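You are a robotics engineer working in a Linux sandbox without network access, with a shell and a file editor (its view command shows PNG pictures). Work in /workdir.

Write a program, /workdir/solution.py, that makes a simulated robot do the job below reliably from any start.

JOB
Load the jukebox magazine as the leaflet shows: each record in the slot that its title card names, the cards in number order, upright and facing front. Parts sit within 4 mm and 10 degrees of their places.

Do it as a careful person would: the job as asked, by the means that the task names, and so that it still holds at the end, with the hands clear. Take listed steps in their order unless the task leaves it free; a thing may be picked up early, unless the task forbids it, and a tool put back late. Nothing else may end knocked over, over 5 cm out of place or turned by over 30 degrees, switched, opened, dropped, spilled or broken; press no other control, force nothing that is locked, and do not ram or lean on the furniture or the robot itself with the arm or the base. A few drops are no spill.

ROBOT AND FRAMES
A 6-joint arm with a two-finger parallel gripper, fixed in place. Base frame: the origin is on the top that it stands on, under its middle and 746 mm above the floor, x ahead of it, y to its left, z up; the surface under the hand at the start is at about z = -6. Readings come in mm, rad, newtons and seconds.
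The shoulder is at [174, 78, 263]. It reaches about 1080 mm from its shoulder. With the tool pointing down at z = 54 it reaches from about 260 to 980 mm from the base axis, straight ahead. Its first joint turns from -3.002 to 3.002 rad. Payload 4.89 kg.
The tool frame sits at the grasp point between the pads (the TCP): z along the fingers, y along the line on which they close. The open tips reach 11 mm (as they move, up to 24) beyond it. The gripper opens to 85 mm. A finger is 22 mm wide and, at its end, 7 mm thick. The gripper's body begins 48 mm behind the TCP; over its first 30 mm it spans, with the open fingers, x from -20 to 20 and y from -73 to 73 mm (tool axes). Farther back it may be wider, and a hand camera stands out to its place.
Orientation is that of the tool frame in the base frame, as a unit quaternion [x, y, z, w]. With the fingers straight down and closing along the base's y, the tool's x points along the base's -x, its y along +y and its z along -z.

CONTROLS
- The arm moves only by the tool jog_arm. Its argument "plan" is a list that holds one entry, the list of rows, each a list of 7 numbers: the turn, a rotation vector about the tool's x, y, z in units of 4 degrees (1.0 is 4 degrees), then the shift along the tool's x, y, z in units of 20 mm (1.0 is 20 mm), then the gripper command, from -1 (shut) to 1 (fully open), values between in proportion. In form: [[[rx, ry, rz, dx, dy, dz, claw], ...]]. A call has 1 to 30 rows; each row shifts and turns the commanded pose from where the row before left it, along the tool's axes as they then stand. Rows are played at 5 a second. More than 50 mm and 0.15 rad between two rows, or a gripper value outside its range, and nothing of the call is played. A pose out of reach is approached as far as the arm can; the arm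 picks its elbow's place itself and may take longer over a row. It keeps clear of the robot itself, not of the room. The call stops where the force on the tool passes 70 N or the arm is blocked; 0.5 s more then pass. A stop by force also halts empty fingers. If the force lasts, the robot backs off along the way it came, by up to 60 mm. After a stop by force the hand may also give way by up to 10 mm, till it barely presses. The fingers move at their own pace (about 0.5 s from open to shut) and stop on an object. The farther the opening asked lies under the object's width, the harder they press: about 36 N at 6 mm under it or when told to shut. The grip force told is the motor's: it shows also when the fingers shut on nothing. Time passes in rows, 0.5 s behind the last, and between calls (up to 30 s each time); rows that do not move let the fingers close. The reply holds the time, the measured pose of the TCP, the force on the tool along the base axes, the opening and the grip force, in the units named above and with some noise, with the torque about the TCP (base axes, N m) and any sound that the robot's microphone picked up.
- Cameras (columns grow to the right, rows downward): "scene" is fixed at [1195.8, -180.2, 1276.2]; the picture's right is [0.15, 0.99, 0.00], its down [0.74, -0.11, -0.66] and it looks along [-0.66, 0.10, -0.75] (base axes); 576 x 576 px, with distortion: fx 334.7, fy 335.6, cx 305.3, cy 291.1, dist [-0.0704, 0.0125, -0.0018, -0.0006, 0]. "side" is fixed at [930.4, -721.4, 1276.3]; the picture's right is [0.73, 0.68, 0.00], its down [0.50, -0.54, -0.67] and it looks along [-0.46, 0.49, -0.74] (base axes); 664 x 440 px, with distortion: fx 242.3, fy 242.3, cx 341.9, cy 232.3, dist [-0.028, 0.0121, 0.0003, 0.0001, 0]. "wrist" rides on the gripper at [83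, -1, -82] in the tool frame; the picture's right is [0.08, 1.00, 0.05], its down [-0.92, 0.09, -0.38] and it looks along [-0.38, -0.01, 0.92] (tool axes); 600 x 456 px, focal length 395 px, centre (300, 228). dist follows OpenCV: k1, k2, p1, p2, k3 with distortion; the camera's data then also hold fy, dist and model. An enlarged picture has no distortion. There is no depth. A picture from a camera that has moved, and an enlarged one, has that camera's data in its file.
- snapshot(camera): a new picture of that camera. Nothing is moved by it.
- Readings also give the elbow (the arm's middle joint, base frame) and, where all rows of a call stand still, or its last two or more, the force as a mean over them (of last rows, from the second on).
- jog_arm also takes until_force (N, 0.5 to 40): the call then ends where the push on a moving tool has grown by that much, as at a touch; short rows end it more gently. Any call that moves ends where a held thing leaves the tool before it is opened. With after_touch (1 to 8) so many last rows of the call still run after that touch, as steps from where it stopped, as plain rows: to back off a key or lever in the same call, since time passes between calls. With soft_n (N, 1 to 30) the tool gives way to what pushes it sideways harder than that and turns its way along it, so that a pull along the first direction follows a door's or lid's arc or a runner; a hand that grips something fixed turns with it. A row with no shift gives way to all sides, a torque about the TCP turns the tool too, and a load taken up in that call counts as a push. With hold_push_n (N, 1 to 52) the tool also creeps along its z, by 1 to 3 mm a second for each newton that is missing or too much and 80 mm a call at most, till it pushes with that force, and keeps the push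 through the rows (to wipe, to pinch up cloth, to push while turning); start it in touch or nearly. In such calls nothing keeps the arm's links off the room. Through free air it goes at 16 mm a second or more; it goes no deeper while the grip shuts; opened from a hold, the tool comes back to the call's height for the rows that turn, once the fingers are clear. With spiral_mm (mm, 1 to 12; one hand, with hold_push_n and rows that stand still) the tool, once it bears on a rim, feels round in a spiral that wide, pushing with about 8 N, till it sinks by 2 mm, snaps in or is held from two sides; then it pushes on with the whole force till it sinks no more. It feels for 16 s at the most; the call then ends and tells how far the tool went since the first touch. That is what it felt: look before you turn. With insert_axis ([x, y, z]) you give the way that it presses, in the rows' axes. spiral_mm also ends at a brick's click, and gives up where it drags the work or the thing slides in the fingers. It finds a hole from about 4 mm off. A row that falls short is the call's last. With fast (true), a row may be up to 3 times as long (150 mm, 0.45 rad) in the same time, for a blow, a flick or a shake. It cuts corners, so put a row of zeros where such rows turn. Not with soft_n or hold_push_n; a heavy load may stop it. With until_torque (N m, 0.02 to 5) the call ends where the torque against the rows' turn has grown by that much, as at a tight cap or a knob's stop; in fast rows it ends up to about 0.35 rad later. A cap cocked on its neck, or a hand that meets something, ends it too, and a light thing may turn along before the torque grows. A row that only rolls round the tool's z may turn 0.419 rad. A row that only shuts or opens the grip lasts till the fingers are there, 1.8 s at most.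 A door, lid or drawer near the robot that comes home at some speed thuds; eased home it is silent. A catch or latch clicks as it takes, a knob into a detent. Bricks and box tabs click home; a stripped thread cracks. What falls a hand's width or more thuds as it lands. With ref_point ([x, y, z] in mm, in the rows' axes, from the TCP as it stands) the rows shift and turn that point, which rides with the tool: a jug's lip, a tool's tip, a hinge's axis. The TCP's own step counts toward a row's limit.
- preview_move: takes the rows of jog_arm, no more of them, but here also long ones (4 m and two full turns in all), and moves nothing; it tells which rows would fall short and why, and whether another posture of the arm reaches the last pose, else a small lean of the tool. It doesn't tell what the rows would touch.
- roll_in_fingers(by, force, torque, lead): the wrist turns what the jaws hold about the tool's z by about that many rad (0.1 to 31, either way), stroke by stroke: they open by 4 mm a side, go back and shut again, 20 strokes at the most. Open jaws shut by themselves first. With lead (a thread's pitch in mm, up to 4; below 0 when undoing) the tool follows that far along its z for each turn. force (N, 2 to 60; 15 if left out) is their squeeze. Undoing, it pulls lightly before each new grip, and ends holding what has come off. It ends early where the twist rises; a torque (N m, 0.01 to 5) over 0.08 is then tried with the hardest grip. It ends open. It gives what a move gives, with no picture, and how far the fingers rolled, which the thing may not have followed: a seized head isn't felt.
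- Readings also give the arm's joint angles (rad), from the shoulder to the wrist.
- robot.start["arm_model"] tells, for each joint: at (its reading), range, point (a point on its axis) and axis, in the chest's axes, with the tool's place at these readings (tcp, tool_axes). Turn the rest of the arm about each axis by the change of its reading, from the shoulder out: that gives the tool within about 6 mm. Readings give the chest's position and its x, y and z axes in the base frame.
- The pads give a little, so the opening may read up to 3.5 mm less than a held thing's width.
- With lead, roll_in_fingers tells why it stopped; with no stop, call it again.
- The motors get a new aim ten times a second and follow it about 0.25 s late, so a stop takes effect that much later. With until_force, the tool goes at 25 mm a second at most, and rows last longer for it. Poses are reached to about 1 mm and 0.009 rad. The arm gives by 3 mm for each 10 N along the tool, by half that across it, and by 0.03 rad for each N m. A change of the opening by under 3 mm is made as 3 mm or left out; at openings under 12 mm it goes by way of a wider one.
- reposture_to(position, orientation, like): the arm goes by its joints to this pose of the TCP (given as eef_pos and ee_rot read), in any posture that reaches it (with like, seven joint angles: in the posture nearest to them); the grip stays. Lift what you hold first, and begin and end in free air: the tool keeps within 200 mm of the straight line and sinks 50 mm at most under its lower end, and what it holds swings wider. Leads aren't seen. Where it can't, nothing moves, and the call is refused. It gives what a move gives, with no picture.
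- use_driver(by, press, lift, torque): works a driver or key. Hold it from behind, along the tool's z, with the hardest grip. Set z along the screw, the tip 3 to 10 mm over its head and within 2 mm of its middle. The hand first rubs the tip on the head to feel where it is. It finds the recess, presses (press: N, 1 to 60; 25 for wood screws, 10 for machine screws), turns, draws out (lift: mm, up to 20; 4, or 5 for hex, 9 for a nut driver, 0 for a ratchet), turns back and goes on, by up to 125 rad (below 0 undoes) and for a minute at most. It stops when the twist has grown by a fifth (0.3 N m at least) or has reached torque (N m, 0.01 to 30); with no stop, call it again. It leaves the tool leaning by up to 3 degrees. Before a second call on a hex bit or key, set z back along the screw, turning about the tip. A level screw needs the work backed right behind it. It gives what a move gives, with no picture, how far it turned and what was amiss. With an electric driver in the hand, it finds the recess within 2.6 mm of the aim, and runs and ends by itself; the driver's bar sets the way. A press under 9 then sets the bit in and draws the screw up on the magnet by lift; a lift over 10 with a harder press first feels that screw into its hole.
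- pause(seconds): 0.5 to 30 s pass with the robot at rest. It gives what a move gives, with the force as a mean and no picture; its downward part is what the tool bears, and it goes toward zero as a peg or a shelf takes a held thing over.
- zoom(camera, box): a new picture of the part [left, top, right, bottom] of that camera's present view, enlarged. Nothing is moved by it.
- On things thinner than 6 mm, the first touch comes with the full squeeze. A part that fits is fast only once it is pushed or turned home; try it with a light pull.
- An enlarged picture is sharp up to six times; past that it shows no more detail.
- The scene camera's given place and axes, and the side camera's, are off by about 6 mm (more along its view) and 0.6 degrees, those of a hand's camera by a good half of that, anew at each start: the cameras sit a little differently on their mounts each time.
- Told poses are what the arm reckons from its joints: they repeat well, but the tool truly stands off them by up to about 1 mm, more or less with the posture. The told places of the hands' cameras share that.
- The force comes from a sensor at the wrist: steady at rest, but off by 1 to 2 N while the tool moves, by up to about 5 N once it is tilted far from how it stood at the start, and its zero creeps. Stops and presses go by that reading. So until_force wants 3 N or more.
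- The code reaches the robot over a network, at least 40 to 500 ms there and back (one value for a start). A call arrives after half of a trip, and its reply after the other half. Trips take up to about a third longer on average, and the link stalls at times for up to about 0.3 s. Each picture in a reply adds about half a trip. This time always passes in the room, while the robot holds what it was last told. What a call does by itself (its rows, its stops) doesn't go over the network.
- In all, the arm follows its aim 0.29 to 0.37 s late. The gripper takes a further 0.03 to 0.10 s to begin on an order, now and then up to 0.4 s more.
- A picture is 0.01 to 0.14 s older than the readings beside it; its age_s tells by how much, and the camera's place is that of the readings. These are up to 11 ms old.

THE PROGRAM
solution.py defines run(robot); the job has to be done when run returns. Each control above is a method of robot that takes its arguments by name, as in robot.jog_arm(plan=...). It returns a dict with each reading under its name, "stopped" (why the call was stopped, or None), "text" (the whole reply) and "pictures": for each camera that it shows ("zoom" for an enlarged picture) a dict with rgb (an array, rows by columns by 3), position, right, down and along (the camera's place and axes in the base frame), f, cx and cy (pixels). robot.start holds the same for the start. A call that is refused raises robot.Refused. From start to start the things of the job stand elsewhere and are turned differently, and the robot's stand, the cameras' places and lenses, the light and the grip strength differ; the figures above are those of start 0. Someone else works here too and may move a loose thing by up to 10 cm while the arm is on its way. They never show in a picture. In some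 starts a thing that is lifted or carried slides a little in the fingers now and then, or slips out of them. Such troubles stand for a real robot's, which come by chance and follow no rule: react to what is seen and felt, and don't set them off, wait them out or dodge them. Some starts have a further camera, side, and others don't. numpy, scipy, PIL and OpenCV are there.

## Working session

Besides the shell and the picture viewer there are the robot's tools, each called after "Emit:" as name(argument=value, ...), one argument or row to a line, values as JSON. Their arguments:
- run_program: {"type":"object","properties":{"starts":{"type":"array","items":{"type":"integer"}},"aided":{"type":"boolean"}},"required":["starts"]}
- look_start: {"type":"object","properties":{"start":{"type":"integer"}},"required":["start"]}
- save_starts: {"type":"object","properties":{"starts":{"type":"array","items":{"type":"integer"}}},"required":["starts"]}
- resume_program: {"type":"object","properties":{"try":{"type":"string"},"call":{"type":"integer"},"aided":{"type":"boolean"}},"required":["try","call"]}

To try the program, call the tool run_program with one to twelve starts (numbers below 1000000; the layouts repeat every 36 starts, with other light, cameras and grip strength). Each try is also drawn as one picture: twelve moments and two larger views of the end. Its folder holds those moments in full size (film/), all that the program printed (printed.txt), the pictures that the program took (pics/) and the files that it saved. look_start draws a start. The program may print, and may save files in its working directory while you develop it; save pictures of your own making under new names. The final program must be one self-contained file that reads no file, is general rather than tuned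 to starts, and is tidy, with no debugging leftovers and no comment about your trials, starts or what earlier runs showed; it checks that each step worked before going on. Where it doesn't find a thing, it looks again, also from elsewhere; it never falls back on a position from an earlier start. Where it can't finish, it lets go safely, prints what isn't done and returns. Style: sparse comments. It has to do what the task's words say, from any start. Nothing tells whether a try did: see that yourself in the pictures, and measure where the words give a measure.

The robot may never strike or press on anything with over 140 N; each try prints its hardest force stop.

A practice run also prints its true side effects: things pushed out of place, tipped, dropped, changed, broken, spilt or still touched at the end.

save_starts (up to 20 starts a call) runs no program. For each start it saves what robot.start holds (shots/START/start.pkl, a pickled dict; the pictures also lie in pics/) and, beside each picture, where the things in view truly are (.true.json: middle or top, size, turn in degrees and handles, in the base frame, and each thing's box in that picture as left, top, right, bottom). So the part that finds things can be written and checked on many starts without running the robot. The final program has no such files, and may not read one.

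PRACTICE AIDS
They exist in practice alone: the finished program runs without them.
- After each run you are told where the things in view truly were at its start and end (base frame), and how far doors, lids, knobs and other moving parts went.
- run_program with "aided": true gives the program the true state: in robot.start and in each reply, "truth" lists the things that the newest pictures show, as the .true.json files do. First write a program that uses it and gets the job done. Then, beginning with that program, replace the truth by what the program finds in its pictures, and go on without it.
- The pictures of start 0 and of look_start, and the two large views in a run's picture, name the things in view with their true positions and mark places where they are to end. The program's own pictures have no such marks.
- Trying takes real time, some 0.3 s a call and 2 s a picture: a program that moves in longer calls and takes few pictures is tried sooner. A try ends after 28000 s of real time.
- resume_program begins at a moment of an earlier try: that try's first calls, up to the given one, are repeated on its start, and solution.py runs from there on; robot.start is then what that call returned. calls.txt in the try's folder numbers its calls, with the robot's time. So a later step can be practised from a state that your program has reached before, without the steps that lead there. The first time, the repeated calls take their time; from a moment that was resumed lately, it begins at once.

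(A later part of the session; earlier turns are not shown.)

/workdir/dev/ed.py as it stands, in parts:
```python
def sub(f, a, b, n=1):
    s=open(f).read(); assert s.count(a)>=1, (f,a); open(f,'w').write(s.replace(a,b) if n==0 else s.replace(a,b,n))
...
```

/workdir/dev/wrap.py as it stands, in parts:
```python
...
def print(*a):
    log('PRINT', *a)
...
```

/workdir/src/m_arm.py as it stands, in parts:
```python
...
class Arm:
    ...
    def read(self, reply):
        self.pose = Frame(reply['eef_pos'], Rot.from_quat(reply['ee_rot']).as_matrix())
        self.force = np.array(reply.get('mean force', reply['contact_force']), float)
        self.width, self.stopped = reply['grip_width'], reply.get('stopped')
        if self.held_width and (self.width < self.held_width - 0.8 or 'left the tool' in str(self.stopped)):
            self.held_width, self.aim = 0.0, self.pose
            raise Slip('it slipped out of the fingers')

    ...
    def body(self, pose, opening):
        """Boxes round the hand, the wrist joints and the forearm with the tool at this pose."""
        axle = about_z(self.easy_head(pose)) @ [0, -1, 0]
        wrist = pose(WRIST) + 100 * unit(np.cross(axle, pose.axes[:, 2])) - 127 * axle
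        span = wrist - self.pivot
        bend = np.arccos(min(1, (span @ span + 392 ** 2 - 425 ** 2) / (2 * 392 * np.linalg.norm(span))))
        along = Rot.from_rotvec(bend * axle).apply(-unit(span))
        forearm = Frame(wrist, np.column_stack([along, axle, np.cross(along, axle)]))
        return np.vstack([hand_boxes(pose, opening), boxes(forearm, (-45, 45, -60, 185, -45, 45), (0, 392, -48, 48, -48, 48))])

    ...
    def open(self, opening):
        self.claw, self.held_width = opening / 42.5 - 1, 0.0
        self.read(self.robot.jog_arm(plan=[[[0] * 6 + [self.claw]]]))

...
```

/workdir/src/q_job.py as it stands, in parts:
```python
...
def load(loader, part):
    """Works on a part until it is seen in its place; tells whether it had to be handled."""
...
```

```bash
cd /workdir && cat src/a_head.py src/k_room.py src/p_site.py
```

```text
"""Loads the jukebox magazine: the records into their slots, then the title cards into the rails."""
from collections import namedtuple
from copy import deepcopy
from functools import lru_cache
from itertools import product

import cv2
import numpy as np
from scipy import ndimage
from scipy.optimize import least_squares, linear_sum_assignment
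from scipy.spatial.transform import Rotation as Rot

UP = np.array([0.0, 0.0, 1.0])


class Trouble(Exception):
    """A step did not work."""


class Slip(Trouble):
    """The held part has left the fingers."""


class Lost(Trouble):
    """A part cannot be found or reached."""


def unit(v):
    return np.asarray(v, float) / np.linalg.norm(v, axis=-1, keepdims=True)


def wrap(angle):
    return (angle + np.pi) % (2 * np.pi) - np.pi


def about_z(angle):
    c, s = np.cos(angle), np.sin(angle)
    return np.array([[c, -s, 0], [s, c, 0], [0, 0, 1.0]])


def heading(v):
    return np.arctan2(v[1], v[0])


def grid(xs, ys, zs):
    return np.squeeze(np.stack(np.meshgrid(xs, ys, zs, indexing='ij'), -1)).astype(float)


class Frame:
    """Place, axes and scale of a thing; calling it maps model points to the base frame."""

    def __init__(self, origin, axes, scale=1.0):
        self.origin, self.scale = np.array(origin, float), scale
        self.axes = axes if np.ndim(axes) else about_z(axes)
        self.yaw = heading(self.axes[:, 0])

    def __call__(self, *point):
        return self.origin + self.scale * np.squeeze(point) @ self.axes.T

    def __add__(self, shift):
        return Frame(self.origin + shift, self.axes, self.scale)

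    def at_height(self, z):
        return self + (z - self.origin[2]) * UP

    def local(self, points):
        return (points - self.origin) @ self.axes / self.scale

    def turned(self, *rotation):
        return Frame(self.origin, self.axes @ Rot.from_rotvec(rotation).as_matrix(), self.scale)

    def carried(self, before, after):
        """Where this frame is once the frame that it rides on has moved."""
        turn = after.axes @ before.axes.T
        return Frame(after.origin + turn @ (self.origin - before.origin), turn @ self.axes, self.scale)


class View:
    """A picture with its camera; mount is the camera's offset from its told pose."""

    def __init__(self, picture, mount):
        self.rgb = picture['rgb'].astype(np.float32)
        self.told = np.array(picture['position'], float)
        self.told_axes = Rot.from_matrix(np.column_stack([picture[k] for k in ('right', 'down', 'along')])).as_matrix()
        self.f, self.middle = picture['f'], np.array([picture['cx'], picture['cy']]) - 0.5
        self.remount(mount)

    def remount(self, mount):
        self.eye = self.told + self.told_axes @ mount[:3]
        self.axes = self.told_axes @ Rot.from_rotvec(mount[3:]).as_matrix()

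    def project(self, points):
        d = (points - self.eye) @ self.axes
        return d[..., :2] / np.maximum(d[..., 2:], 1) * self.f + self.middle

    def on_plane(self, pixels, point, normal=UP):
        rays = np.insert((pixels - self.middle) / self.f, 2, 1, axis=-1) @ self.axes.T
        return self.eye + rays * ((point - self.eye) @ normal / (rays @ normal))[..., None]

    def pixel_size(self, point):
        return (point - self.eye) @ self.axes[:, 2] / self.f

    def at(self, pixels, image=None):
        """Interpolated values at these pixels, NaN outside the picture."""
        image = self.rgb if image is None else image
        flat = pixels.reshape(-1, 2).astype(np.float32)
        padded = np.resize(flat, (len(flat) // 1024 + 1, 1024, 2))
        values = cv2.remap(image, padded, None, cv2.INTER_LINEAR, borderValue=(np.nan,) * 4)
        return values.reshape((-1,) + image.shape[2:])[:len(flat)].reshape(pixels.shape[:-1] + image.shape[2:])

    def without(self, obstacles):
        """A copy with these boxes blacked out."""
        view, corners = deepcopy(self), grid([-1, 1], [-1, 1], [-1, 1]).reshape(-1, 3)
        for box in obstacles:
            hull = cv2.convexHull(self.project(box[0] + corners @ box[1:]).round().astype(np.int32))
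            cv2.fillConvexPoly(view.rgb, hull, 0)
            cv2.polylines(view.rgb, [hull], True, 0, 7)
        return view

    def sees(self, points, obstacles):
        """Which of the points are in the picture and not behind one of these boxes."""
        inverse = obstacles[:, 1:] / (obstacles[:, 1:] ** 2).sum(2, keepdims=True)
        start = np.einsum('bij,nbj->nbi', inverse, points[:, None] - obstacles[:, 0])
        way = np.einsum('bij,nj->nbi', inverse, unit(self.eye - points)) + 1e-12
        enter, leave = np.sort([(-1 - start) / way, (1 - start) / way], 0)
        return (enter.max(2, initial=2) > leave.min(2)).all(1) & np.isfinite(self.sample(points)[:, 0])

    def sample(self, points, image=None):
        return self.at(self.project(points), image)



def boxes(frame, *extents):
    """Boxes given as (x0, x1, y0, y1, z0, z1) in a frame; each becomes its centre and three half edges."""
    extents = np.reshape(extents, (-1, 3, 2))
    halves = frame.scale * np.ptp(extents, axis=2)[..., None] / 2 * frame.axes.T
    return np.concatenate([frame(extents.mean(2)).reshape(-1, 1, 3), halves], 1)


def clearance(some, others):
    """The smallest gap between two sets of boxes, negative where they overlap."""
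    a, b = np.broadcast_arrays(some[:, None], others)
    edges = np.concatenate([a[..., 1:, :], b[..., 1:, :]], 2)
    across = np.cross(a[..., 1:, None, :], b[..., None, 1:, :]).reshape(a.shape[:2] + (9, 3))
    axes = unit(np.concatenate([edges, across], 2) + 1e-9).swapaxes(2, 3)
    return (abs((a - b)[..., :1, :] @ axes)[:, :, 0] - abs(edges @ axes).sum(2)).max(2).min()


def tip_reach(opening):
    """How far the fingertips reach beyond the TCP."""
    return np.sqrt(57 ** 2 - (opening / 2 - 5) ** 2) - 33


def hand_boxes(pose, opening):
    y, z = opening / 2, tip_reach(opening)
    finger = np.array([(-11, 11, y, y + 6.5, z - 7, z), (-11, 11, y, y + 13.5, z - 38, z - 7),
                       (-13.5, 13.5, y, y + 32, z - 52, z - 38), (-13.5, 13.5, y, 52 + y / 2, -48, z - 52),
                       (-13.5, 13.5, 0, 64 + y / 5, -78, -48)])
    body = [(-20, 20, -38, 38, -190, -48), (-58, 40, -32, 32, -190, -82), (40, 106, -16, 16, -118, -76), (-60, 60, -60, 60, -300, -190)]
    return boxes(pose, *finger, *finger * [1, 1, -1, -1, 1, 1], *body)


def record_boxes(frame):
    turns = Rot.from_rotvec(grid(0, np.arange(4) * np.pi / 4, 0)).as_matrix()
    return np.vstack([boxes(Frame(frame.origin, frame.axes @ turn, frame.scale), (-87, 87, -1, 1, -36, 36)) for turn in turns])


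def card_box(frame, shrink=0.0):
    return boxes(frame, np.outer(np.maximum(CARD / 2 - shrink, 0.1), [-1, 1]))


def magazine_boxes(frame):
    return boxes(frame, (-136, 136, -77, 158, -60, -54), (-134, 134, -72, -66, -54, -44), (-134, 134, -66, -60, -54, -39),
                 (-134, 134, -32, -26, -54, -20), (-134, 134, -26, -20, -54, -15), (-128, 128, -13, 3, -54, -12),
                 (-128, 128, -7, 4, -12, 2), (-131, 131, 15, 156, -54, 4))


# The holder's frame lies on the table amid its slots, which are listed from the front.
HOLDER_SLOTS = [(x, y) for y in (-55, 0, 55) for x in (52, -52)]


def holder_boxes(frame):
    walls = [(x - 45, x + 45, y + front, y + front + 6.5, 6, top) for x, y in HOLDER_SLOTS for front, top in ((-6.5, 15), (0, 20))]
    return boxes(frame, (-108, 108, -79, 79, 0, 6), *walls)


def rack_boxes(frame):
    return boxes(frame, (-100, 100, -124, 124, 0, 6), *[(y / 4 - 66, y / 4 + 66, y - 7, y + 7, 6, 45) for y in range(-100, 101, 40)])

COLOURS = {'red': 0.0, 'orange': 0.33, 'yellow': 0.78, 'green': 2.1, 'blue': -2.35, 'purple': -1.45}


def likeness(rgb, colour):
    """1 where a pixel has about this hue and is not greyish."""
    rgb = np.nan_to_num(rgb)
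    vivid = np.ptp(rgb, axis=-1) / (rgb.max(-1) + 10)
    return np.clip(vivid / 0.15 - 1.3, 0, 1) * np.clip(3 - abs(wrap(hue(rgb) - hue(colour))) / 0.2, 0, 1)


def match_hues(parts, hues):
    return linear_sum_assignment([[wrap(hue(part.colour) - other) ** 2 for other in hues] for part in parts])[1]


class Part:
    def __init__(self, name, frame, colour):
        self.name, self.frame, self.home, self.colour = name, frame, frame, colour
        self.number = self.place = self.grip = None
        self.done, self.known, self.printed = False, True, True


class Eyes:
    def __init__(self, robot, arm):
        self.robot, self.arm, self.mount = robot, arm, np.zeros(6)
        view = View(robot.start['pictures']['wrist'], self.mount)
        self.camera = Frame(arm.pose.local(view.eye), arm.pose.axes.T @ view.axes)
        self.f, self.size = view.f, np.array(view.rgb.shape[1::-1])

    def picture(self, target=None, span=None):
        """A picture from where the hand is, enlarged to span mm around the target."""
        self.arm.settle()
        middle = half = self.size / 2
        if span:
            d = self.camera.local(self.arm.pose.local(target))
            half = half * min(1, span * self.f / d[2] / self.size[1])
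            middle = np.clip(middle + d[:2] / d[2] * self.f, half, self.size - half)
        reply = self.robot.zoom(camera='wrist', box=np.r_[middle - half, middle + half].tolist())
        return View(reply['pictures']['zoom'], self.mount)

    def look(self, eye, target, head, span=None):
        sight, d = self.camera.axes @ [0, -0.12, 1], (target - eye) @ about_z(head)
        axes = tool_axes(head, np.arctan2(-d[0], -d[2]) - np.arctan2(-sight[0], sight[2]))
        self.arm.fly(Frame(eye - axes @ self.camera.origin, axes))
        return self.picture(target, span)


class Site:
    """Finds the things on the table and keeps track of where they are."""

    def __init__(self, robot):
        self.arm = Arm(robot)
        self.eyes = Eyes(robot, self.arm)
        self.magazine = self.table = self.figures = self.holder = self.rack = None
        self.records, self.cards = [], []

    def look(self, frame, eye, target, head, span=None):
        """Looks from and at points (mm) of a frame, with the hand turned by head degrees from it."""
        level = Frame(frame.origin, frame.yaw)
        return self.eyes.look(level(eye), level(target), level.yaw + np.radians(head), span)

    def rise(self, height):
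        if self.arm.pose.origin[2] < height:
            self.arm.move(self.arm.aim.at_height(height), step=30)

    def clear_view(self):
        """Takes the empty hand up and its fingers out of the picture."""
        self.rise(self.magazine(0, 0, 200)[2])
        self.arm.open(85)

    def stand_clear(self):
        """Sets down whatever is still held and takes the hand away."""
        if self.arm.held_width:
            self.arm.travel(self.arm.aim.at_height(self.table), step=3, until_force=5)
            self.arm.withdraw()
        self.rise(300)
        self.arm.open(85)

    def find_magazine(self):
        side, doubtful = np.sign(heading(self.arm.pose.origin) + 0.3), []
        for radius, azimuth in [(640, 0.6), (640, 0), (640, -0.6), (520, -1.2), (520, -0.3), (520, 0.3), (520, 1.2)]:
            self.rise(420)
            spot = about_z(side * azimuth - 0.3) @ [radius, 0, 0]
            score, guess = guess_magazine(self.eyes.look(spot + 570 * UP, spot, heading(spot) + 0.15))
            if score <= 0.75:
                doubtful.append((score, guess))
            elif self.measure_magazine(guess):
                return
        for _, guess in sorted(doubtful, key=lambda entry: -entry[0])[:2]:
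            self.rise(420)
            if self.measure_magazine(guess_magazine(self.look(guess, (0, -60, 480), (0, 40, 0), -90))[1]):
                return
        raise Trouble('the magazine was not found')

    def measure_magazine(self, guess):
        sightings = []
        for eye, head, span in [((-60, -90, 340), -112, 240), ((0, -90, 330), 90, 240), ((90, -100, 290), 0, 280), ((30, -210, 240), -82, 230)]:
            view = self.look(guess, eye, (0, 0, 0), head, span)
            pixels = match_marks(view, guess, 60, 0.2, 10)
            if pixels is None and sightings:
                pixels = match_marks(view, guess, 10, 0.2, 7)
            if pixels is not None:
                sightings.append((view, pixels))
                guess = refit_magazine(view, pixels, guess)
            elif not sightings and head == 90:
                return False
        if len(sightings) < 3:
            return False
        if self.table is None:
            self.table = self.feel_table(Frame(guess(60, -130, 0), tool_axes(guess.yaw - 1.4)))
        self.magazine, self.eyes.mount, misfit = calibrate(sightings, guess, self.table)
        self.figures = strip_figures(sightings[-1][0], self.magazine)
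        return misfit < 0.5

    def feel_table(self, pose):
        self.arm.open(0)
        self.arm.move(pose.at_height(150), pose.at_height(TIP + 20), step=25)
        height = self.arm.touch(pose.at_height(TIP - 30)).origin[2] - TIP
        self.arm.move(pose.at_height(150))
        self.arm.open(85)
        return height

    def survey_cards(self):
        magazine, scale = self.magazine, self.magazine.scale
        area = magazine(grid(np.arange(150, 450, 2.0), np.arange(-200, 300, 1.5), CARD_HEIGHT))
        yaws, scores = magazine.yaw + np.radians(np.arange(-42, 43, 3)), []
        for eye, head, behind in [((280, -210, 270), -85, 0), ((330, -120, 330), -60, 0), ((300, 220, 360), 90, np.pi)]:
            view = self.look(magazine, eye, (280, 30, -30), head, 360)
            new = [frame for frame, score in find_cards(view, area, yaws + behind, scale, 6) if score > 0.7
                   and all(np.linalg.norm(frame.origin - card.frame.origin) > 25 for card in self.cards)]
            if new:
                middle = Frame(np.mean([frame.origin for frame in new], 0), new[0].yaw)
                views = [self.look(middle, (110, -170, 310), (0, 0, 0), -50, 230),
                         self.look(middle, (-40, -230, 290), (0, 0, 0), -95, 200)]
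                for frame in new:
                    frame, support = fit_outline(views, CARD_STANDING, frame, [3, 3, 1, 0.03, 0.01, 0.03], (2, 1.5, 1))
                    if support > 0.55:
                        self.cards.append(Part('card', frame, card_colour(views, frame)))
                        scores.append(number_scores(views, frame, self.figures))
            if len(self.cards) >= 6:
                break
        if len(self.cards) != 6:
            raise Trouble(f'{len(self.cards)} title cards were found instead of six')
        for card, score, slot in zip(self.cards, scores, linear_sum_assignment(scores, maximize=True)[1]):
            if score[slot] < 0.5:
                raise Trouble('the number on a title card cannot be read')
            card.number = slot + 1
        self.cards.sort(key=lambda card: card.number)
        for card, pocket, i in zip(self.cards, POCKETS, match_hues(self.cards, COLOURS.values())):
            card.place, card.name = Frame(pocket, 0.0), list(COLOURS)[i] + ' card'
        along = sum(card.home.axes[:, 0] * np.sign(card.home.axes[:, 0] @ magazine.axes[:, 0]) for card in self.cards)
        self.holder = Frame(np.mean([card.home.origin for card in self.cards], 0), heading(along), scale).at_height(self.table)

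    def see_rack(self, shift):
        views = [self.look(self.magazine, (-50, shift - 110, 350), (-270, shift + 20, 60), -30, 430),
                 self.look(self.magazine, (-50, shift + 100, 350), (-270, shift + 20, 60), 20, 430)]
        return [Part('record', frame, record_colour(views, frame))
                for frame, support in find_records(views, self.magazine) if support > 0.5]

    def survey_records(self):
        for shift in (0, -70, 40):
            found = self.see_rack(shift)
            if len(found) == len(self.cards):
                break
        else:
            raise Trouble(f'{len(found)} records were found instead of six')
        self.records = [found[i] for i in match_hues(self.cards, [hue(record.colour) for record in found])]
        for record, card in zip(self.records, self.cards):
            record.name, record.number = card.name.replace('card', 'record'), card.number
            record.place = Frame(MARKS[card.number - 1] + [0, 85.8, RECORD_HEIGHT], -np.pi / 2)
        self.rack = Frame(np.mean([record.home.origin for record in found], 0), self.holder.axes, self.holder.scale).at_height(self.table)

    def seat(self, part):
        return Frame(self.magazine(part.place.origin), self.magazine.axes @ part.place.axes, self.magazine.scale)

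    def follow_magazine(self, view):
        """Updates the magazine's place from a picture; tells whether the picture shows it."""
        for reach, turn, needed in [(130, 0.6, 10), (5, 0.04, 3)]:
            pixels = match_marks(view, self.magazine, reach, turn, needed)
            if pixels is not None:
                self.magazine = refit_magazine(view, pixels, self.magazine)
                return True
        return False

    def refind_magazine(self, height=400):
        self.rise(self.magazine(0, 0, 310)[2])
        for x in (0, 70, -70):
            if self.follow_magazine(self.look(self.magazine, (x, -190, height), (x, 0, 0), -90, 340)):
                return
            score, guess = guess_magazine(self.look(self.magazine, (x, -60, 500), (x, 40, 0), -90))
            if score > 0.6:
                self.magazine = Frame(guess.origin, guess.yaw, self.magazine.scale).at_height(self.magazine.origin[2])
        raise Trouble('the magazine was not found again')

    def see_magazine(self, eye, target, head, span):
        view = self.look(self.magazine, eye, target, head, span)
        if self.follow_magazine(view):
            return view
        self.refind_magazine()
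        return self.look(self.magazine, eye, target, head, span)

    def obstacles(self, but):
        leaflet = Frame(self.magazine(0, 200, -MARK_HEIGHT), self.magazine.axes).turned(-0.55, 0, 0)
        return np.vstack([boxes(self.holder, (-900, 900, -900, 900, -900, 0)), boxes(leaflet, (-330, 70, 0, 200, 0, 330)),
                          magazine_boxes(self.magazine), holder_boxes(self.holder), rack_boxes(self.rack)]
                         + [record_boxes(record.frame) for record in self.records if record is not but]
                         + [card_box(card.frame) for card in self.cards if card is not but])

    def record_in(self, view, record, number):
        """The record's frame if the picture shows it down in this slot, else None."""
        seat = self.seat(record) + (number - record.number) * SLOT_PITCH * self.magazine.scale * self.magazine.axes[:, 0]
        frame, support = fit_outline([view], RECORD_TOP, seat, [5, 5, 0.05, 0.005, 1e-4, 0.005], (6, 4, 2.5, 1.5))
        alike = abs(wrap(hue(record_colour([view], frame)) - hue(record.colour))) < 0.6
        return frame if alike and support > 0.45 and (abs(seat.local(frame.origin)) < [5, 8, 4]).all() else None

    def check_record(self, record):
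        x = record.place.origin[0]
        self.clear_view()
        frame = self.record_in(self.see_magazine((x / 2 + 130, -130, 320), (x / 2, 40, 50), -50, 300), record, record.number)
        record.frame, record.done = frame or record.frame, frame is not None

    def locate_record(self, record):
        self.clear_view()
        waiting = [other for other in self.records if not other.done]
        for shift in (0, -70, 40):
            found = self.see_rack(shift)
            if len(found) >= len(waiting):
                for other, i in zip(waiting, match_hues(waiting, [hue(seen.colour) for seen in found])):
                    other.frame = found[i].frame
                return
            view = self.see_magazine((130 + shift, -130, 340), (0, 40, 50), -50, 340)
            for number in set(range(1, 11)) - {other.number for other in self.records if other.done}:
                frame = self.record_in(view, record, number)
                if frame:
                    record.frame, record.done = frame, number == record.number
                    return
        raise Lost('it is in neither the rack nor the magazine')

    def card_seated(self, card):
        seat = self.seat(card)
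        turn = Rot.from_matrix(seat.axes.T @ card.frame.axes).as_rotvec()
        return card.printed and np.linalg.norm(card.frame.origin - seat.origin) < 3.5 and np.linalg.norm(turn + [0.03, 0, 0]) < 0.13

    def check_card(self, card):
        x = card.place.origin[0]
        self.clear_view()
        view = self.see_magazine((x / 2 + 110, -190, 240), (x / 2, -25, -10), -55, 200)
        slack = [3, 3, 0.3, 0.2, 0.02, 0.02]
        frame, support = fit_outline([view], CARD_STANDING, self.seat(card).turned(-0.07, 0, 0), slack, (2.5, 2, 1.5, 1))
        if support > 0.7:
            card.frame, card.printed = frame, print_seen([view], frame, self.obstacles(card)) > 0.12
        card.done = support > 0.7 and self.card_seated(card)

    def card_candidates(self, card, views, middle, reach):
        others = np.array([other.frame.origin for other in self.cards if other is not card])

        def allowed(points):
            x, y, _ = self.magazine.local(points).T
            apart = np.linalg.norm(points[:, None] - others, axis=2).min(1) > 8
            return apart & ((y < 170) | (x > 150)) & (np.linalg.norm(points - middle, axis=1) < reach)

        found = search_card(views, card.colour, self.table, self.holder.scale, allowed)
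        found = [(score, frame) for score, frame in found if score > 0.5 and allowed(frame.origin[None])[0]]
        return [frame for score, frame in found[:5] if score > found[0][0] - 0.08]

    def off_wood(self, view):
        """The picture without the things whose colour may be mistaken for a card's."""
        return view.without(np.vstack([holder_boxes(self.holder), rack_boxes(self.rack), *(record_boxes(record.frame) for record in self.records)]))

    def inspect_card(self, card, spot):
        """The best fit of the card near a spot, as confidence, frame and whether its print was seen."""
        views = [self.look(Frame(spot, self.holder.yaw), eye, (0, 0, 0), head, 190)
                 for eye, head in [((-120, -10, 340), -90), ((20, -210, 280), -85), ((110, 90, 320), 40)]]
        images, obstacles = [vividness(view, card.colour) for view in views], self.obstacles(card)
        guesses = [card.home] + [leaning(card.frame, angle) for angle in np.linspace(-0.36, 0.36, 13)]
        for some in (views, [self.off_wood(view) for view in views]):
            guesses += self.card_candidates(card, some, spot, 90)
        return max((fit_card(views, images, frame, obstacles) for frame in guesses), key=lambda fit: fit[0])

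    def likely_spots(self, card):
        yield card.frame.origin
        for area in [card.frame.origin, self.holder(30, -150, 0), self.magazine(-40, -130, 0), self.holder(170, 0, 0), self.magazine(-280, -160, 0)]:
            view = self.look(Frame(area, self.holder.yaw).at_height(self.table), (0, -150, 480), (0, 0, 0), -90)
            yield from (frame.origin for frame in self.card_candidates(card, [self.off_wood(view)], area, 400))
            yield from (self.holder(x, y, 0) for y in (-35, 35) for x in (-52, 52))

    def locate_card(self, card):
        self.clear_view()
        tried, fits = [], []
        for spot in self.likely_spots(card):
            if all(np.linalg.norm((spot - other)[:2]) > 35 for other in tried):
                tried.append(np.r_[spot[:2], self.table + 20])
                fits.append(self.inspect_card(card, tried[-1]))
                if fits[-1][0] > max(0.6, 0.95 - 0.04 * len(tried)):
                    break
        confidence, frame, printed = max(fits, key=lambda fit: fit[0])
        if confidence < 0.6:
            raise Lost('it was not found again')
        if frame.origin[2] < self.table + 3.6:
            frame = frame.turned(*np.cross([0, np.sign(frame.axes[2, 1]), 0], frame.axes[2])).at_height(self.table + CARD[1] / 2)
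        card.frame, card.printed = frame, printed
        self.see_magazine((110, -190, 300), (0, -25, -10), -55, 260)
        card.done = self.card_seated(card)
```

```bash
cd /workdir && ls runs/023_start4/pics | grep png | tail -70 | tr '\n' ' '; python3 - <<'P'
import json
m=json.load(open('runs/023_start4/meta.json'))
for i,x in enumerate(m):
    if x['part']=='red card': print(i,x['tag'].split('/')[-2:],end='; ')
P
grep -n "WIDTH" -B4 -A6 runs/023_start11/log.txt | cut -c1-200; grep -n "WIDTH 33" -B8 -A6 runs/023_start8/log.txt | cut -c1-200
```

```text
136_zoom.png 145_zoom.png 157_zoom.png 162_zoom.png 170_zoom.png 182_zoom.png 187_zoom.png 194_zoom.png 207_zoom.png 213_zoom.png 226_zoom.png 229_zoom.png 233_zoom.png 236_zoom.png 239_zoom.png 242_zoom.png 246_zoom.png 249_zoom.png 252_zoom.png 256_zoom.png 259_zoom.png 271_zoom.png 275_zoom.png 278_zoom.png 281_zoom.png 284_zoom.png 288_zoom.png 291_zoom.png 294_zoom.png 297_zoom.png 301_zoom.png 304_zoom.png 307_zoom.png 310_zoom.png 314_zoom.png 317_zoom.png 320_zoom.png 323_zoom.png 326_zoom.png 330_zoom.png 334_zoom.png 337_zoom.png 349_zoom.png 352_zoom.png 355_zoom.png 358_zoom.png 362_zoom.png 365_zoom.png 368_zoom.png 371_zoom.png 374_zoom.png 377_zoom.png 381_zoom.png 392_zoom.png 395_zoom.png 399_zoom.png 402_zoom.png 405_zoom.png 408_zoom.png 411_zoom.png 414_zoom.png 418_zoom.png 421_zoom.png 424_zoom.png 427_zoom.png 430_zoom.png 433_zoom.png 437_zoom.png 440_zoom.png 443_zoom.png 29 ['fetch', 'grab']; 30 ['locate_card', 'inspect_card']; 31 ['locate_card', 'inspect_card']; 32 ['locate_card', 'inspect_card']; 33 ['locate_card', 'likely_spots']; 34 ['locate_card', 'inspect_card']; 35 ['locate_card', 'inspect_card']; 36 ['locate_card', 'inspect_card']; 37 ['locate_card', 'inspect_card']; 38 ['locate_card',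 'inspect_card']; 39 ['locate_card', 'inspect_card']; 40 ['locate_card', 'see_magazine']; 41 ['locate_card', 'inspect_card']; 42 ['locate_card', 'inspect_card']; 43 ['locate_card', 'inspect_card']; 44 ['locate_card', 'likely_spots']; 45 ['locate_card', 'inspect_card']; 46 ['locate_card', 'inspect_card']; 47 ['locate_card', 'inspect_card']; 48 ['locate_card', 'inspect_card']; 49 ['locate_card', 'inspect_card']; 50 ['locate_card', 'inspect_card']; 51 ['locate_card', 'inspect_card']; 52 ['locate_card', 'inspect_card']; 53 ['locate_card', 'inspect_card']; 54 ['locate_card', 'inspect_card']; 55 ['locate_card', 'inspect_card']; 56 ['locate_card', 'inspect_card']; 57 ['locate_card', 'likely_spots']; 58 ['locate_card', 'likely_spots']; 59 ['locate_card', 'likely_spots']; 60 ['locate_card', 'likely_spots']; 61 ['locate_card', 'see_magazine']; 62 ['locate_card', 'inspect_card']; 63 ['locate_card', 'inspect_card']; 64 ['locate_card', 'inspect_card']; 65 ['locate_card', 'likely_spots']; 66 ['locate_card', 'inspect_card']; 67 ['locate_card', 'inspect_card']; 68 ['locate_card', 'inspect_card']; 69 ['locate_card', 'inspect_card']; 70 ['locate_card', 'inspect_card']; 71 ['locate_card', 'inspect_card']; 72 ['locate_card', 'see_magazine']; 73 ['locate_card', 'inspect_card']; 74 ['locate_card', 'inspect_card']; 75 ['locate_card', 'inspect_card']; 76 ['locate_card', 'likely_spots']; 77 ['locate_card', 'inspect_card']; 78 ['locate_card', 'inspect_card']; 79 ['locate_card', 'inspect_card']; 80 ['locate_card', 'inspect_card']; 81 ['locate_card', 'inspect_card']; 82 ['locate_card', 'inspect_card']; 83 ['locate_card', 'inspect_card']; 84 ['locate_card', 'inspect_card']; 85 ['locate_card', 'inspect_card']; 86 ['locate_card', 'inspect_card']; 87 ['locate_card', 'inspect_card']; 88 ['locate_card',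 'inspect_card']; 89 ['locate_card', 'see_magazine']; 101- 544.5 LOAD purple card
102- 547.9   chose (0, 26) [-0.1  5.6 -0.1] 20 [-13.3   0.1  16. ]
103- 559.9   took 3.6 3.6 [21.1, 20.9] 3.0 [-0.7  0.2  0.7] inhand [15.7 -0.  25.7] tilt 1
104- 564.9   refit load 9 [-0.3  0.6] 0.08
105: 566.7 WIDTH 2.1 3.6 0.0
106- 566.7 STOP load/load/insert/move/travel stopped in row 4: the held thing left the tool; the commanded pose is now the measured one
107- 566.7 PRINT purple card: it slipped out of the fingers
108- 587.8   inspect [-204.5 -123. ] 1.14
109- 599.8   refit load 10 [ 0.1 -0.8] -0.11
110- 599.8 LOCATED purple card printed  H [-177.  -111.3   15.2] up [-3.5 -9.4  0.2] err [-0.1  0.3 -1.8] at [103.6 -84.1 -45.1] home[-125.3  -56.1  -10.5] tilt 88 yaw -84
111- 603.0   chose None None None None
125- 755.6 LOCATED green card printed  H [-254.  -103.8   17.2] up [ 3.8 -9.2  0. ] err [-0.6  0.2  0.4] at [ 67.8 -79.6 -44.4] home[-202.4 -104.2   -9.1] tilt 90 yaw 91
126- 759.1   chose None None None None
127- 759.1   chose None None None None
128- 759.1   chose None None None None
129- 759.1   chose (0, 752) [ 82.4 -22.6   0. ] 47 None
130- 776.7   took 35.3 35.3 [17.8, 17.4] 35.3 [0.  2.8 2.9] inhand [ 0.2 -0.4 19.9] tilt 91
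131- 776.7   LAY
132- 776.7   chose (0, 64) [ 0.1  0.1 -0.5] 47 None
133: 784.6 WIDTH 33.3 35.3 0.0
134- 784.6 PRINT green card: it slipped out of the fingers
135- 807.0   inspect [  -0.  -189.4] 1.15
136- 819.7   refit load 10 [0.3 0.1] -0.00
137- 819.7 LOCATED green card printed  H [   1.3 -191.5    1.6] up [  0. -10.  -0.] err [-1.1 -0.2 -0.1] at [ 332.  -129.9  -59.5] home[  52.6 -191.6  -24.6] tilt 90 yaw 9
138- 823.1   chose None None None None
139- 823.1   chose None None None None
```

```bash
cd /workdir && cat src/d_card.py src/e_fall.py; cat dev/ed.py dev/expE.py
```

```text
CARD = np.array([80.0, 3.0, 38.0])
CARD_HEIGHT = -33.3
FACE = -CARD[1] / 2


def card_outline():
    """The card's rim, then the edges of the number box and title label printed on its face."""
    xs, zs = np.linspace(-1, 1, 21), np.linspace(-1, 1, 9)
    lines = [(grid(37 * xs, 0, 19 * side), [0, 0, side], CARD[1]) for side in (1, -1)]
    lines += [(grid(40 * side, 0, 16 * zs), [side, 0, 0], CARD[1]) for side in (1, -1)]
    lines += [(grid(35 * xs, FACE, z), [0, 0, 1], 0) for z in (11.1, -9.1)]
    lines += [(grid(x, FACE, 1 + 8 * zs), [1, 0, 0], 0) for x in (-37.3, -19.3, 37.3)]
    points, normals, thickness = zip(*lines)
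    counts = [len(line) for line in points]
    return Outline(np.vstack(points), np.repeat(normals, counts, 0), np.repeat(thickness, counts))


CARD_EDGES = card_outline()
CARD_RIM = CARD_EDGES.part(CARD_EDGES.thickness > 0)
CARD_STANDING = CARD_EDGES.part((CARD_EDGES.points[:, 2] > -3) | (CARD_EDGES.thickness == 0))
CARD_BAND = grid(np.linspace(-35, 35, 8), FACE, 15.5)
CARD_LABEL = grid(np.linspace(-15, 34, 5), FACE, [-6, 8]).reshape(-1, 3)
CARD_BOX = grid([-35.5, -21.5], FACE, [-5, 7]).reshape(-1, 3)


@lru_cache(8)
def whiteness(view):
    return np.log(cv2.GaussianBlur(view.rgb.min(2), (0, 0), 1) + 15)


def print_support(view, centres, turned):
    """How well a light label stands out from the number box and the coloured band at these places."""
    label, band, box = (np.sort(view.sample(centres[..., None, :] + turned(points), whiteness(view)), -1)
                        for points in (CARD_LABEL, CARD_BAND, CARD_BOX))
    contrast = np.minimum(label[..., 2] - band[..., -2], label[..., 2] - box[..., -2])
    return np.nan_to_num(np.clip(contrast / 0.5, -1, 1))


def find_cards(view, centres, yaws, scale, count):
    """Scored frames of upright cards that face the camera from among these places."""
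    field = edge_field(view, 1.2)
    centres, outline, found = centres.reshape(-1, 3), CARD_STANDING.part(slice(None, None, 2)), []
    for yaw in yaws:
        turned = Frame(np.zeros(3), yaw, scale)
        score = print_support(view, centres, turned)
        likely = np.argsort(-score)[:600]
        points = centres[likely, None] + turned(outline.points)
        score = score[likely] / 2 + edge_support(view, field, points, turned(outline.tangents)).mean(1)
        found += [(s, centre, yaw) for s, centre in zip(score, centres[likely])]
    cards = []
    for score, centre, yaw in sorted(found, key=lambda entry: -entry[0]):
        if score < 0.3 or len(cards) == count:
            break
        if all((abs(card.local(centre)[:2]) > [70, 25]).any() for card, _ in cards):
            cards.append((Frame(centre, yaw, scale), score))
    return cards


def card_colour(views, card):
    return np.nanmedian([view.sample(card(CARD_BAND)) for view in views], axis=(0, 1))


def strip_figures(view, magazine):
    """The strip's ten numbers, each at a few sizes, as patterns for reading the cards."""
    slope = np.array([[1, 0, 0], [0, 0, 0], unit([0, 12, 18.9])])
    patch = grid(np.arange(-7.5, 7.5, 0.4), 0, np.arange(-8.4, 8.4, 0.4))
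    sizes = [(1.06, 1.12, 1.18)] * 9 + [(0.81, 0.86, 0.91)]
    return [[np.nan_to_num(-view.sample(magazine(mark + (patch / size - [0, 0, 10.3]) @ slope))[..., 0]) for size in some]
            for mark, some in zip(MARKS, sizes)]


def number_scores(views, card, figures):
    box = card(grid(np.arange(-38.5, -18, 0.4), FACE, np.arange(-11, 13, 0.4)))
    patches = [np.nan_to_num(view.sample(box)[..., 1]) for view in views]
    return np.array([max(cv2.matchTemplate(patch, figure, cv2.TM_CCOEFF_NORMED).max() for figure in sizes for patch in patches)
                     for sizes in figures])



def vividness(view, colour):
    """Saturation of the pixels that have about this hue, as a share of the colour's own."""
    def saturation(rgb):
        return np.ptp(rgb, axis=-1) / (rgb.max(-1) + 15)

    rgb = cv2.GaussianBlur(view.rgb, (0, 0), 0.8)
    near = np.clip(3 - abs(wrap(hue(rgb) - hue(colour))) * saturation(colour) / 0.085, 0, 1)
    return (near * np.clip(saturation(rgb) / saturation(colour) - 0.35, 0, 0.75)).astype(np.float32)


def search_card(views, colour, table, scale, allowed):
    """Scored frames, best first, of a card of this colour lying any way up at an allowed place."""
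    images, rng = [vividness(view, colour) for view in views], np.random.default_rng(0)
    tints = [np.dstack([image, tint(cv2.GaussianBlur(view.rgb, (0, 0), 1))]) for view, image in zip(views, images)]
    rim = np.vstack([grid(np.linspace(-34, 34, 5), 0, [19, -19]).reshape(-1, 3), grid([40, -40], 0, [16, 13, -12, -16]).reshape(-1, 3)])
    outward, label = np.trunc(rim / [40, 1, 19]), grid([-15, 0, 15], 0, [10, -10]).reshape(-1, 3)

    def score(centres, turns, gap):
        def placed(points, step):
            return centres[:, None] + scale * np.stack([points - step, points + step])[:, None] @ turns.swapaxes(1, 2)

        rims, labels, total = placed(rim, gap * outward), placed(label, label * [0, 0, 0.3]), 0
        for view, image in zip(views, tints):
            inside, outside = view.sample(rims, image)
            step, vivid = inside - outside, np.minimum(inside[..., 0] / 0.35, 1)
            edge = np.clip(np.linalg.norm(step[..., 1:], axis=-1) / 0.2 - 0.3, 0, 1)
            total += np.nan_to_num(vivid * (0.2 + 0.4 * edge) + 0.4 * np.clip(step[..., 0] / 0.2, -0.5, 1)).mean(1)
            lighter = np.nan_to_num(np.clip(np.subtract(*view.sample(labels, whiteness(view))) / 0.4, 0, 1))
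            total += 0.4 * np.sqrt(lighter[:, ::2].mean(1) * lighter[:, 1::2].mean(1)) * np.nan_to_num(vivid).mean(1)
        return total / len(views) - 0.02 * np.maximum(table - rims[0, ..., 2].min(1), 0)

    centres = []
    for view, image in zip(views, images):
        weights = image.astype(float).ravel() ** 3 + 1e-9
        rows, columns = np.unravel_index(rng.choice(image.size, 12000, p=weights / weights.sum()), image.shape)
        centres.append(view.on_plane(np.column_stack([columns, rows]), np.outer(table + 70 * rng.random(12000) ** 2, UP)))
    centres = np.vstack(centres)
    centres = centres[allowed(centres)]
    if len(centres) < 10:
        return []
    turns = Rot.from_euler('ZYX', rng.laplace([0, 0, np.pi / 2], [9, 0.35, 0.6], centres.shape)).as_matrix()
    scores = score(centres, turns, 4.5)
    for count, brood, gap, stride in [(400, 10, 4.5, 8), (120, 25, 4, 5), (40, 60, 2.5, 2.5), (16, 100, 1.6, 1.5)]:
        keep = np.argsort(-scores)[:count]
        centres, turns = centres[keep], turns[keep]
        for _ in range(9):
            steps = rng.normal(0, stride, (len(keep), brood, 6)) * np.linspace(0, 1, brood)[:, None]
            steps = steps.reshape(-1, 6)
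            centres = np.repeat(centres, brood, 0) + steps[:, :3]
            turns = np.repeat(turns, brood, 0) @ Rot.from_rotvec(steps[:, 3:] / [18, 35, 35]).as_matrix()
            scores = score(centres, turns, gap)
            best = scores.reshape(-1, brood).argmax(1) + brood * np.arange(len(keep))
            centres, turns, scores = centres[best], turns[best], scores[best]
    return [(scores[i], Frame(centres[i], turns[i], scale)) for i in np.argsort(-scores)]


def flipped(frame):
    """The four frames that give a card the same outline."""
    return [Frame(frame.origin, frame.axes * signs, frame.scale) for signs in ([1, 1, 1], [-1, 1, -1], [1, -1, -1], [-1, -1, 1])]


def half_height(frame):
    return frame.scale * abs(frame.axes[2]) @ CARD / 2


def leaning(frame, angle):
    foot = Frame(frame.origin - half_height(frame) * UP, heading(frame.axes[:, 1]))
    return frame.carried(foot, foot.turned(0, angle, 0))


def rim_support(views, images, frame, obstacles):
    """Share of the card's visible rim that has its colour inside and another outside; all sides count."""
    good, seen = 0, 0
    for view, image in zip(views, images):
        points = CARD_RIM.silhouette(frame, view)
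        pixels = view.project(frame(points))
        across = unit(view.project(frame(points + CARD_RIM.tangents)) - pixels)[:, ::-1] * [1, -1]
        across *= np.sign((across * (pixels - view.project(frame.origin))).sum(1, keepdims=True)) * 1.2 / view.pixel_size(frame.origin)
        step = np.linalg.norm(tint(view.at(pixels - across)) - tint(view.at(pixels + across)), axis=1)
        visible = view.sees(frame(points + 5 * CARD_RIM.normals), obstacles)
        vivid = view.at(pixels - across, image)
        good += visible * np.nan_to_num(np.clip(step / 0.15 - 0.7, 0, 1) * np.minimum(vivid / 0.2, 1))
        seen += visible
    good, seen = np.array([good, seen]) @ (CARD_RIM.normals @ np.vstack([np.eye(3)[::2], -np.eye(3)[::2]]).T > 0.5)
    return 0.6 * good.sum() / max(seen.sum(), 24 * len(views)) + 0.4 * ((good + 2) / (seen + 2)).min() * min(1, good.sum() / 40)


def print_seen(views, frame, obstacles):
    """How well the label stands out from the visible part of the band and the number box."""
    contrasts = [0]
    for view in views:
        label, band, box = (view.sample(frame(points), whiteness(view))[view.sees(frame(points), obstacles)]
                            for points in (CARD_LABEL, np.vstack([CARD_BAND, CARD_BAND * [1, 1, -1]]), CARD_BOX))
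        if unit(frame.local(view.eye))[1] < -0.15 and len(label) > 3 and len(band) > 3:
            contrasts.append(np.median(label) - max(np.percentile(some, 70) for some in (band, box) if len(some)))
    return max(contrasts)


def fit_card(views, images, frame, obstacles):
    """Refines a card's frame; gives its confidence, the frame, and whether its print was seen."""
    slack = [5, 5, 5, 0.3, 0.2, 0.2]
    flips = flipped(fit_outline(views, CARD_RIM, frame, slack, (1.5, 1.5, 1, 1), obstacles)[0])
    prints = [print_seen(views, flip, obstacles) for flip in flips]
    printed = max(prints) > 0.25
    if printed:
        frame = fit_outline(views, CARD_EDGES, flips[np.argmax(prints)], slack, (1.5, 1), obstacles)[0]
    else:
        frame = max(flips, key=lambda flip: sum(unit(flip.local(view.eye))[1] ** 3 for view in views))
    sunk = clearance(card_box(frame, 15), obstacles) < -3
    return rim_support(views, images, frame, obstacles) + 0.15 * printed - 0.5 * sunk, frame, printed
def sub(f, a, b, n=1):
    s=open(f).read(); assert s.count(a)>=1, (f,a); open(f,'w').write(s.replace(a,b) if n==0 else s.replace(a,b,n))
def between(f, a, b, new):
    s=open(f).read(); i=s.index(a); j=s.index(b,i) if b else len(s); open(f,'w').write(s[:i]+new+s[j:])
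A,B,C,D,F,K,M,P,Q=['/workdir/src/'+n+'.py' for n in 'a_head b_mag c_rec d_card e_fall k_room m_arm p_site q_job'.split()]

# deliberate drops of cards while they are carried
TRIES = 10
_insert = CardLoader.insert
def insert(self, card):
    if not hasattr(G, 'rng'): G.rng = np.random.default_rng(int(abs(self.site.magazine.origin[0]) * 10) + SEED); G.victims = list(G.rng.permutation(6)[:NDROP])
    k = self.parts.index(card)
    if k in G.victims:
        G.victims.remove(k); G.fuse = int(G.rng.integers(*ROWS))
    _insert(self, card)
CardLoader.insert = insert
G.fuse = None
_get = Spy.__getattr__
def _jog(self, plan, **k):
    call = _get(self, 'jog_arm')
    if G.fuse is None or not G.job.arm.held_width:
        G.fuse = None
        return call(plan=plan, **k)
    if G.fuse >= len(plan[0]):
        G.fuse -= len(plan[0])
        return call(plan=plan, **k)
    rows = [r[:6] + [r[6] if i < G.fuse else -0.7] for i, r in enumerate(plan[0][:G.fuse + 3])]
    call(plan=[rows]); r = call(plan=[[[0] * 6 + [-1]]]); log('DROPPED', G.fuse, len(plan[0])); G.fuse = None
    return r
Spy.jog_arm = _jog
SEED, NDROP, ROWS = 0, 3, (3, 14)
_load = load
def load(loader, part):
    r = _load(loader, part)
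    if not part.done: raise Trouble('experiment ends')
    return r
```

```bash
cd /workdir && python3 - <<'P'
import glob
from PIL import Image
fs=sorted(glob.glob('runs/023_start4/pics/*_zoom.png'))
print(len(fs))
idx=[37,38,39,54,55,56,86,87,88]
ims=[Image.open(fs[i]).resize((500,380)) for i in idx]
W=Image.new('RGB',(1500,1140))
for k,im in enumerate(ims): W.paste(im,(k%3*500,k//3*380))
W.save('/tmp/v.png')
P
```

```text
90
```

View /tmp/v.png

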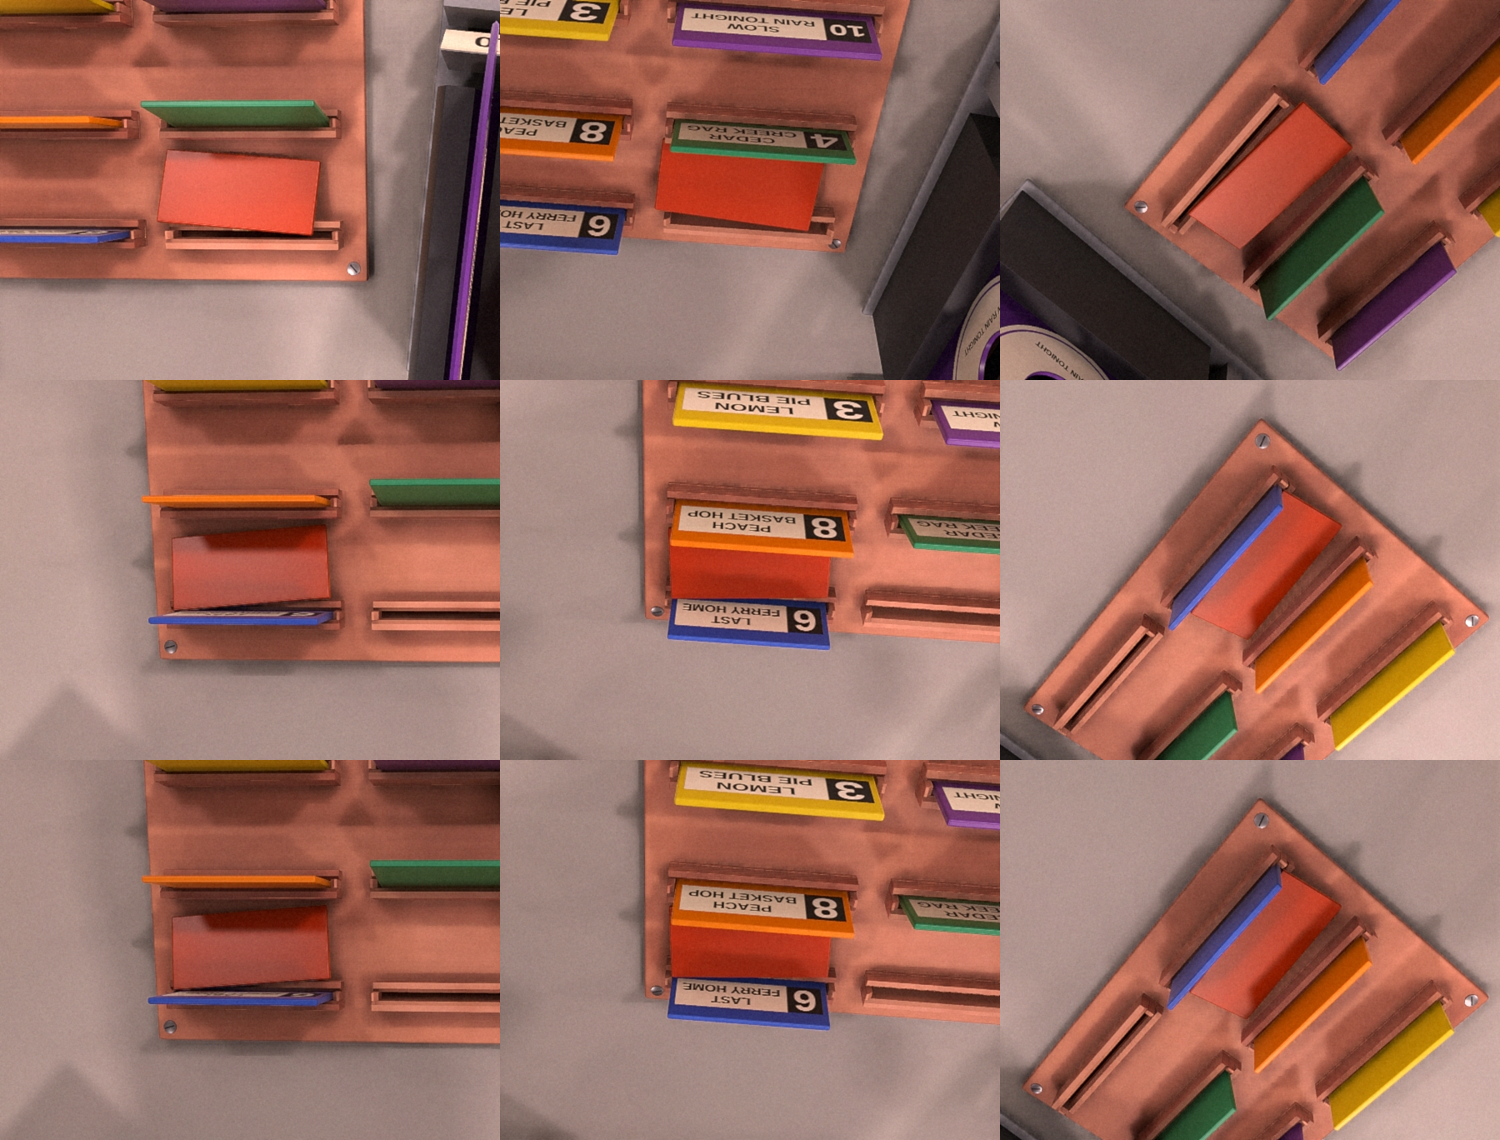

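```bash
cd /workdir && ls runs/023_start4; grep -nE "^ *(26[0-9]|27[0-2]|33[8-9]|34[0-9]|38[2-9]|39[0-2])\b" runs/023_start4/calls.txt | cut -c1-260
```

```text
calls.txt
film
film.png
log.txt
meta.json
pics
printed.txt
solution.py
260:260 531.0 s zoom
261:261 533.2 s jog_arm
262:262 534.5 s pause
263:263 534.7 s zoom
264:264 539.5 s jog_arm
265:265 540.7 s pause
266:266 541.0 s zoom
267:267 550.6 s jog_arm
268:268 551.9 s pause
269:269 552.2 s zoom
270:270 554.5 s jog_arm
271:271 555.7 s pause
272:272 556.0 s zoom
338:338 712.1 s jog_arm
339:339 714.6 s jog_arm
340:340 716.2 s jog_arm
341:341 719.2 s jog_arm
342:342 720.5 s pause
343:343 720.8 s zoom
344:344 723.8 s jog_arm
345:345 725.0 s pause
346:346 725.2 s zoom
347:347 730.8 s jog_arm
348:348 732.1 s pause
349:349 732.4 s zoom
382:382 810.2 s zoom
383:383 812.4 s jog_arm
384:384 813.6 s pause
385:385 813.9 s zoom
386:386 818.7 s jog_arm
387:387 820.0 s pause
388:388 820.2 s zoom
389:389 829.2 s jog_arm
390:390 830.4 s pause
391:391 830.7 s zoom
392:392 833.7 s jog_arm
```

```bash
cd /workdir && python3 - <<'P'
exec(open('dev/ed.py').read())
sub(M,"np.arccos(min(1, (span @ span + 392 ** 2 - 425 ** 2) / (2 * 392 * np.linalg.norm(span))))","np.arccos(np.clip((span @ span + 392 ** 2 - 425 ** 2) / (2 * 392 * np.linalg.norm(span)), -1, 1))")
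P
ls dev; awk '$2>=425 && $2<=465 || $2>=592 && $2<=628 || $2>=690 && $2<=722' runs/023_start4/calls.txt | tr '\n' ';'
```

```text
S.py
aided.py
base.py
bench.pkl
bench.py
bench_old.pkl
build.sh
bv.py
cal.pkl
ed.py
expA.py
expB.py
expC.py
expD.py
expE.py
expF.py
fall.py
fallen.pkl
geo1.py
geo2.py
io_.py
lg.sh
lib.py
lr.sh
ls.sh
m1.png
m2.png
mont.py
off.py
old_p_job.py
show.py
src_016
src_018
t.py
t1.py
t10.py
t11.py
t12.py
t13.py
t14.py
t15.py
t16.py
t17.py
t2.py
t3.py
t4.py
t5.py
t6.py
t7.py
t8.py
t9.py
tab.py
truths.pkl
wrap.py
x0.npy
217 426.1 s jog_arm;218 427.4 s pause;219 427.6 s zoom;220 430.7 s jog_arm;221 435.6 s jog_arm;222 437.9 s jog_arm;223 440.5 s jog_arm;224 443.8 s jog_arm;225 454.1 s jog_arm;226 456.6 s jog_arm;227 458.2 s jog_arm;228 461.8 s jog_arm;229 463.1 s pause;230 463.4 s zoom;289 592.7 s jog_arm;290 593.9 s pause;291 594.2 s zoom;292 597.2 s jog_arm;293 602.0 s jog_arm;294 604.3 s jog_arm;295 606.9 s jog_arm;296 610.1 s jog_arm;297 616.7 s jog_arm;298 619.1 s jog_arm;299 620.8 s jog_arm;300 624.4 s jog_arm;301 625.7 s pause;302 625.9 s zoom;330 691.5 s jog_arm;331 692.8 s pause;332 693.0 s zoom;333 696.0 s jog_arm;334 700.2 s jog_arm;335 704.2 s jog_arm;336 706.9 s jog_arm;337 709.8 s jog_arm;338 712.1 s jog_arm;339 714.6 s jog_arm;340 716.2 s jog_arm;341 719.2 s jog_arm;342 720.5 s pause;343 720.8 s zoom;
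```

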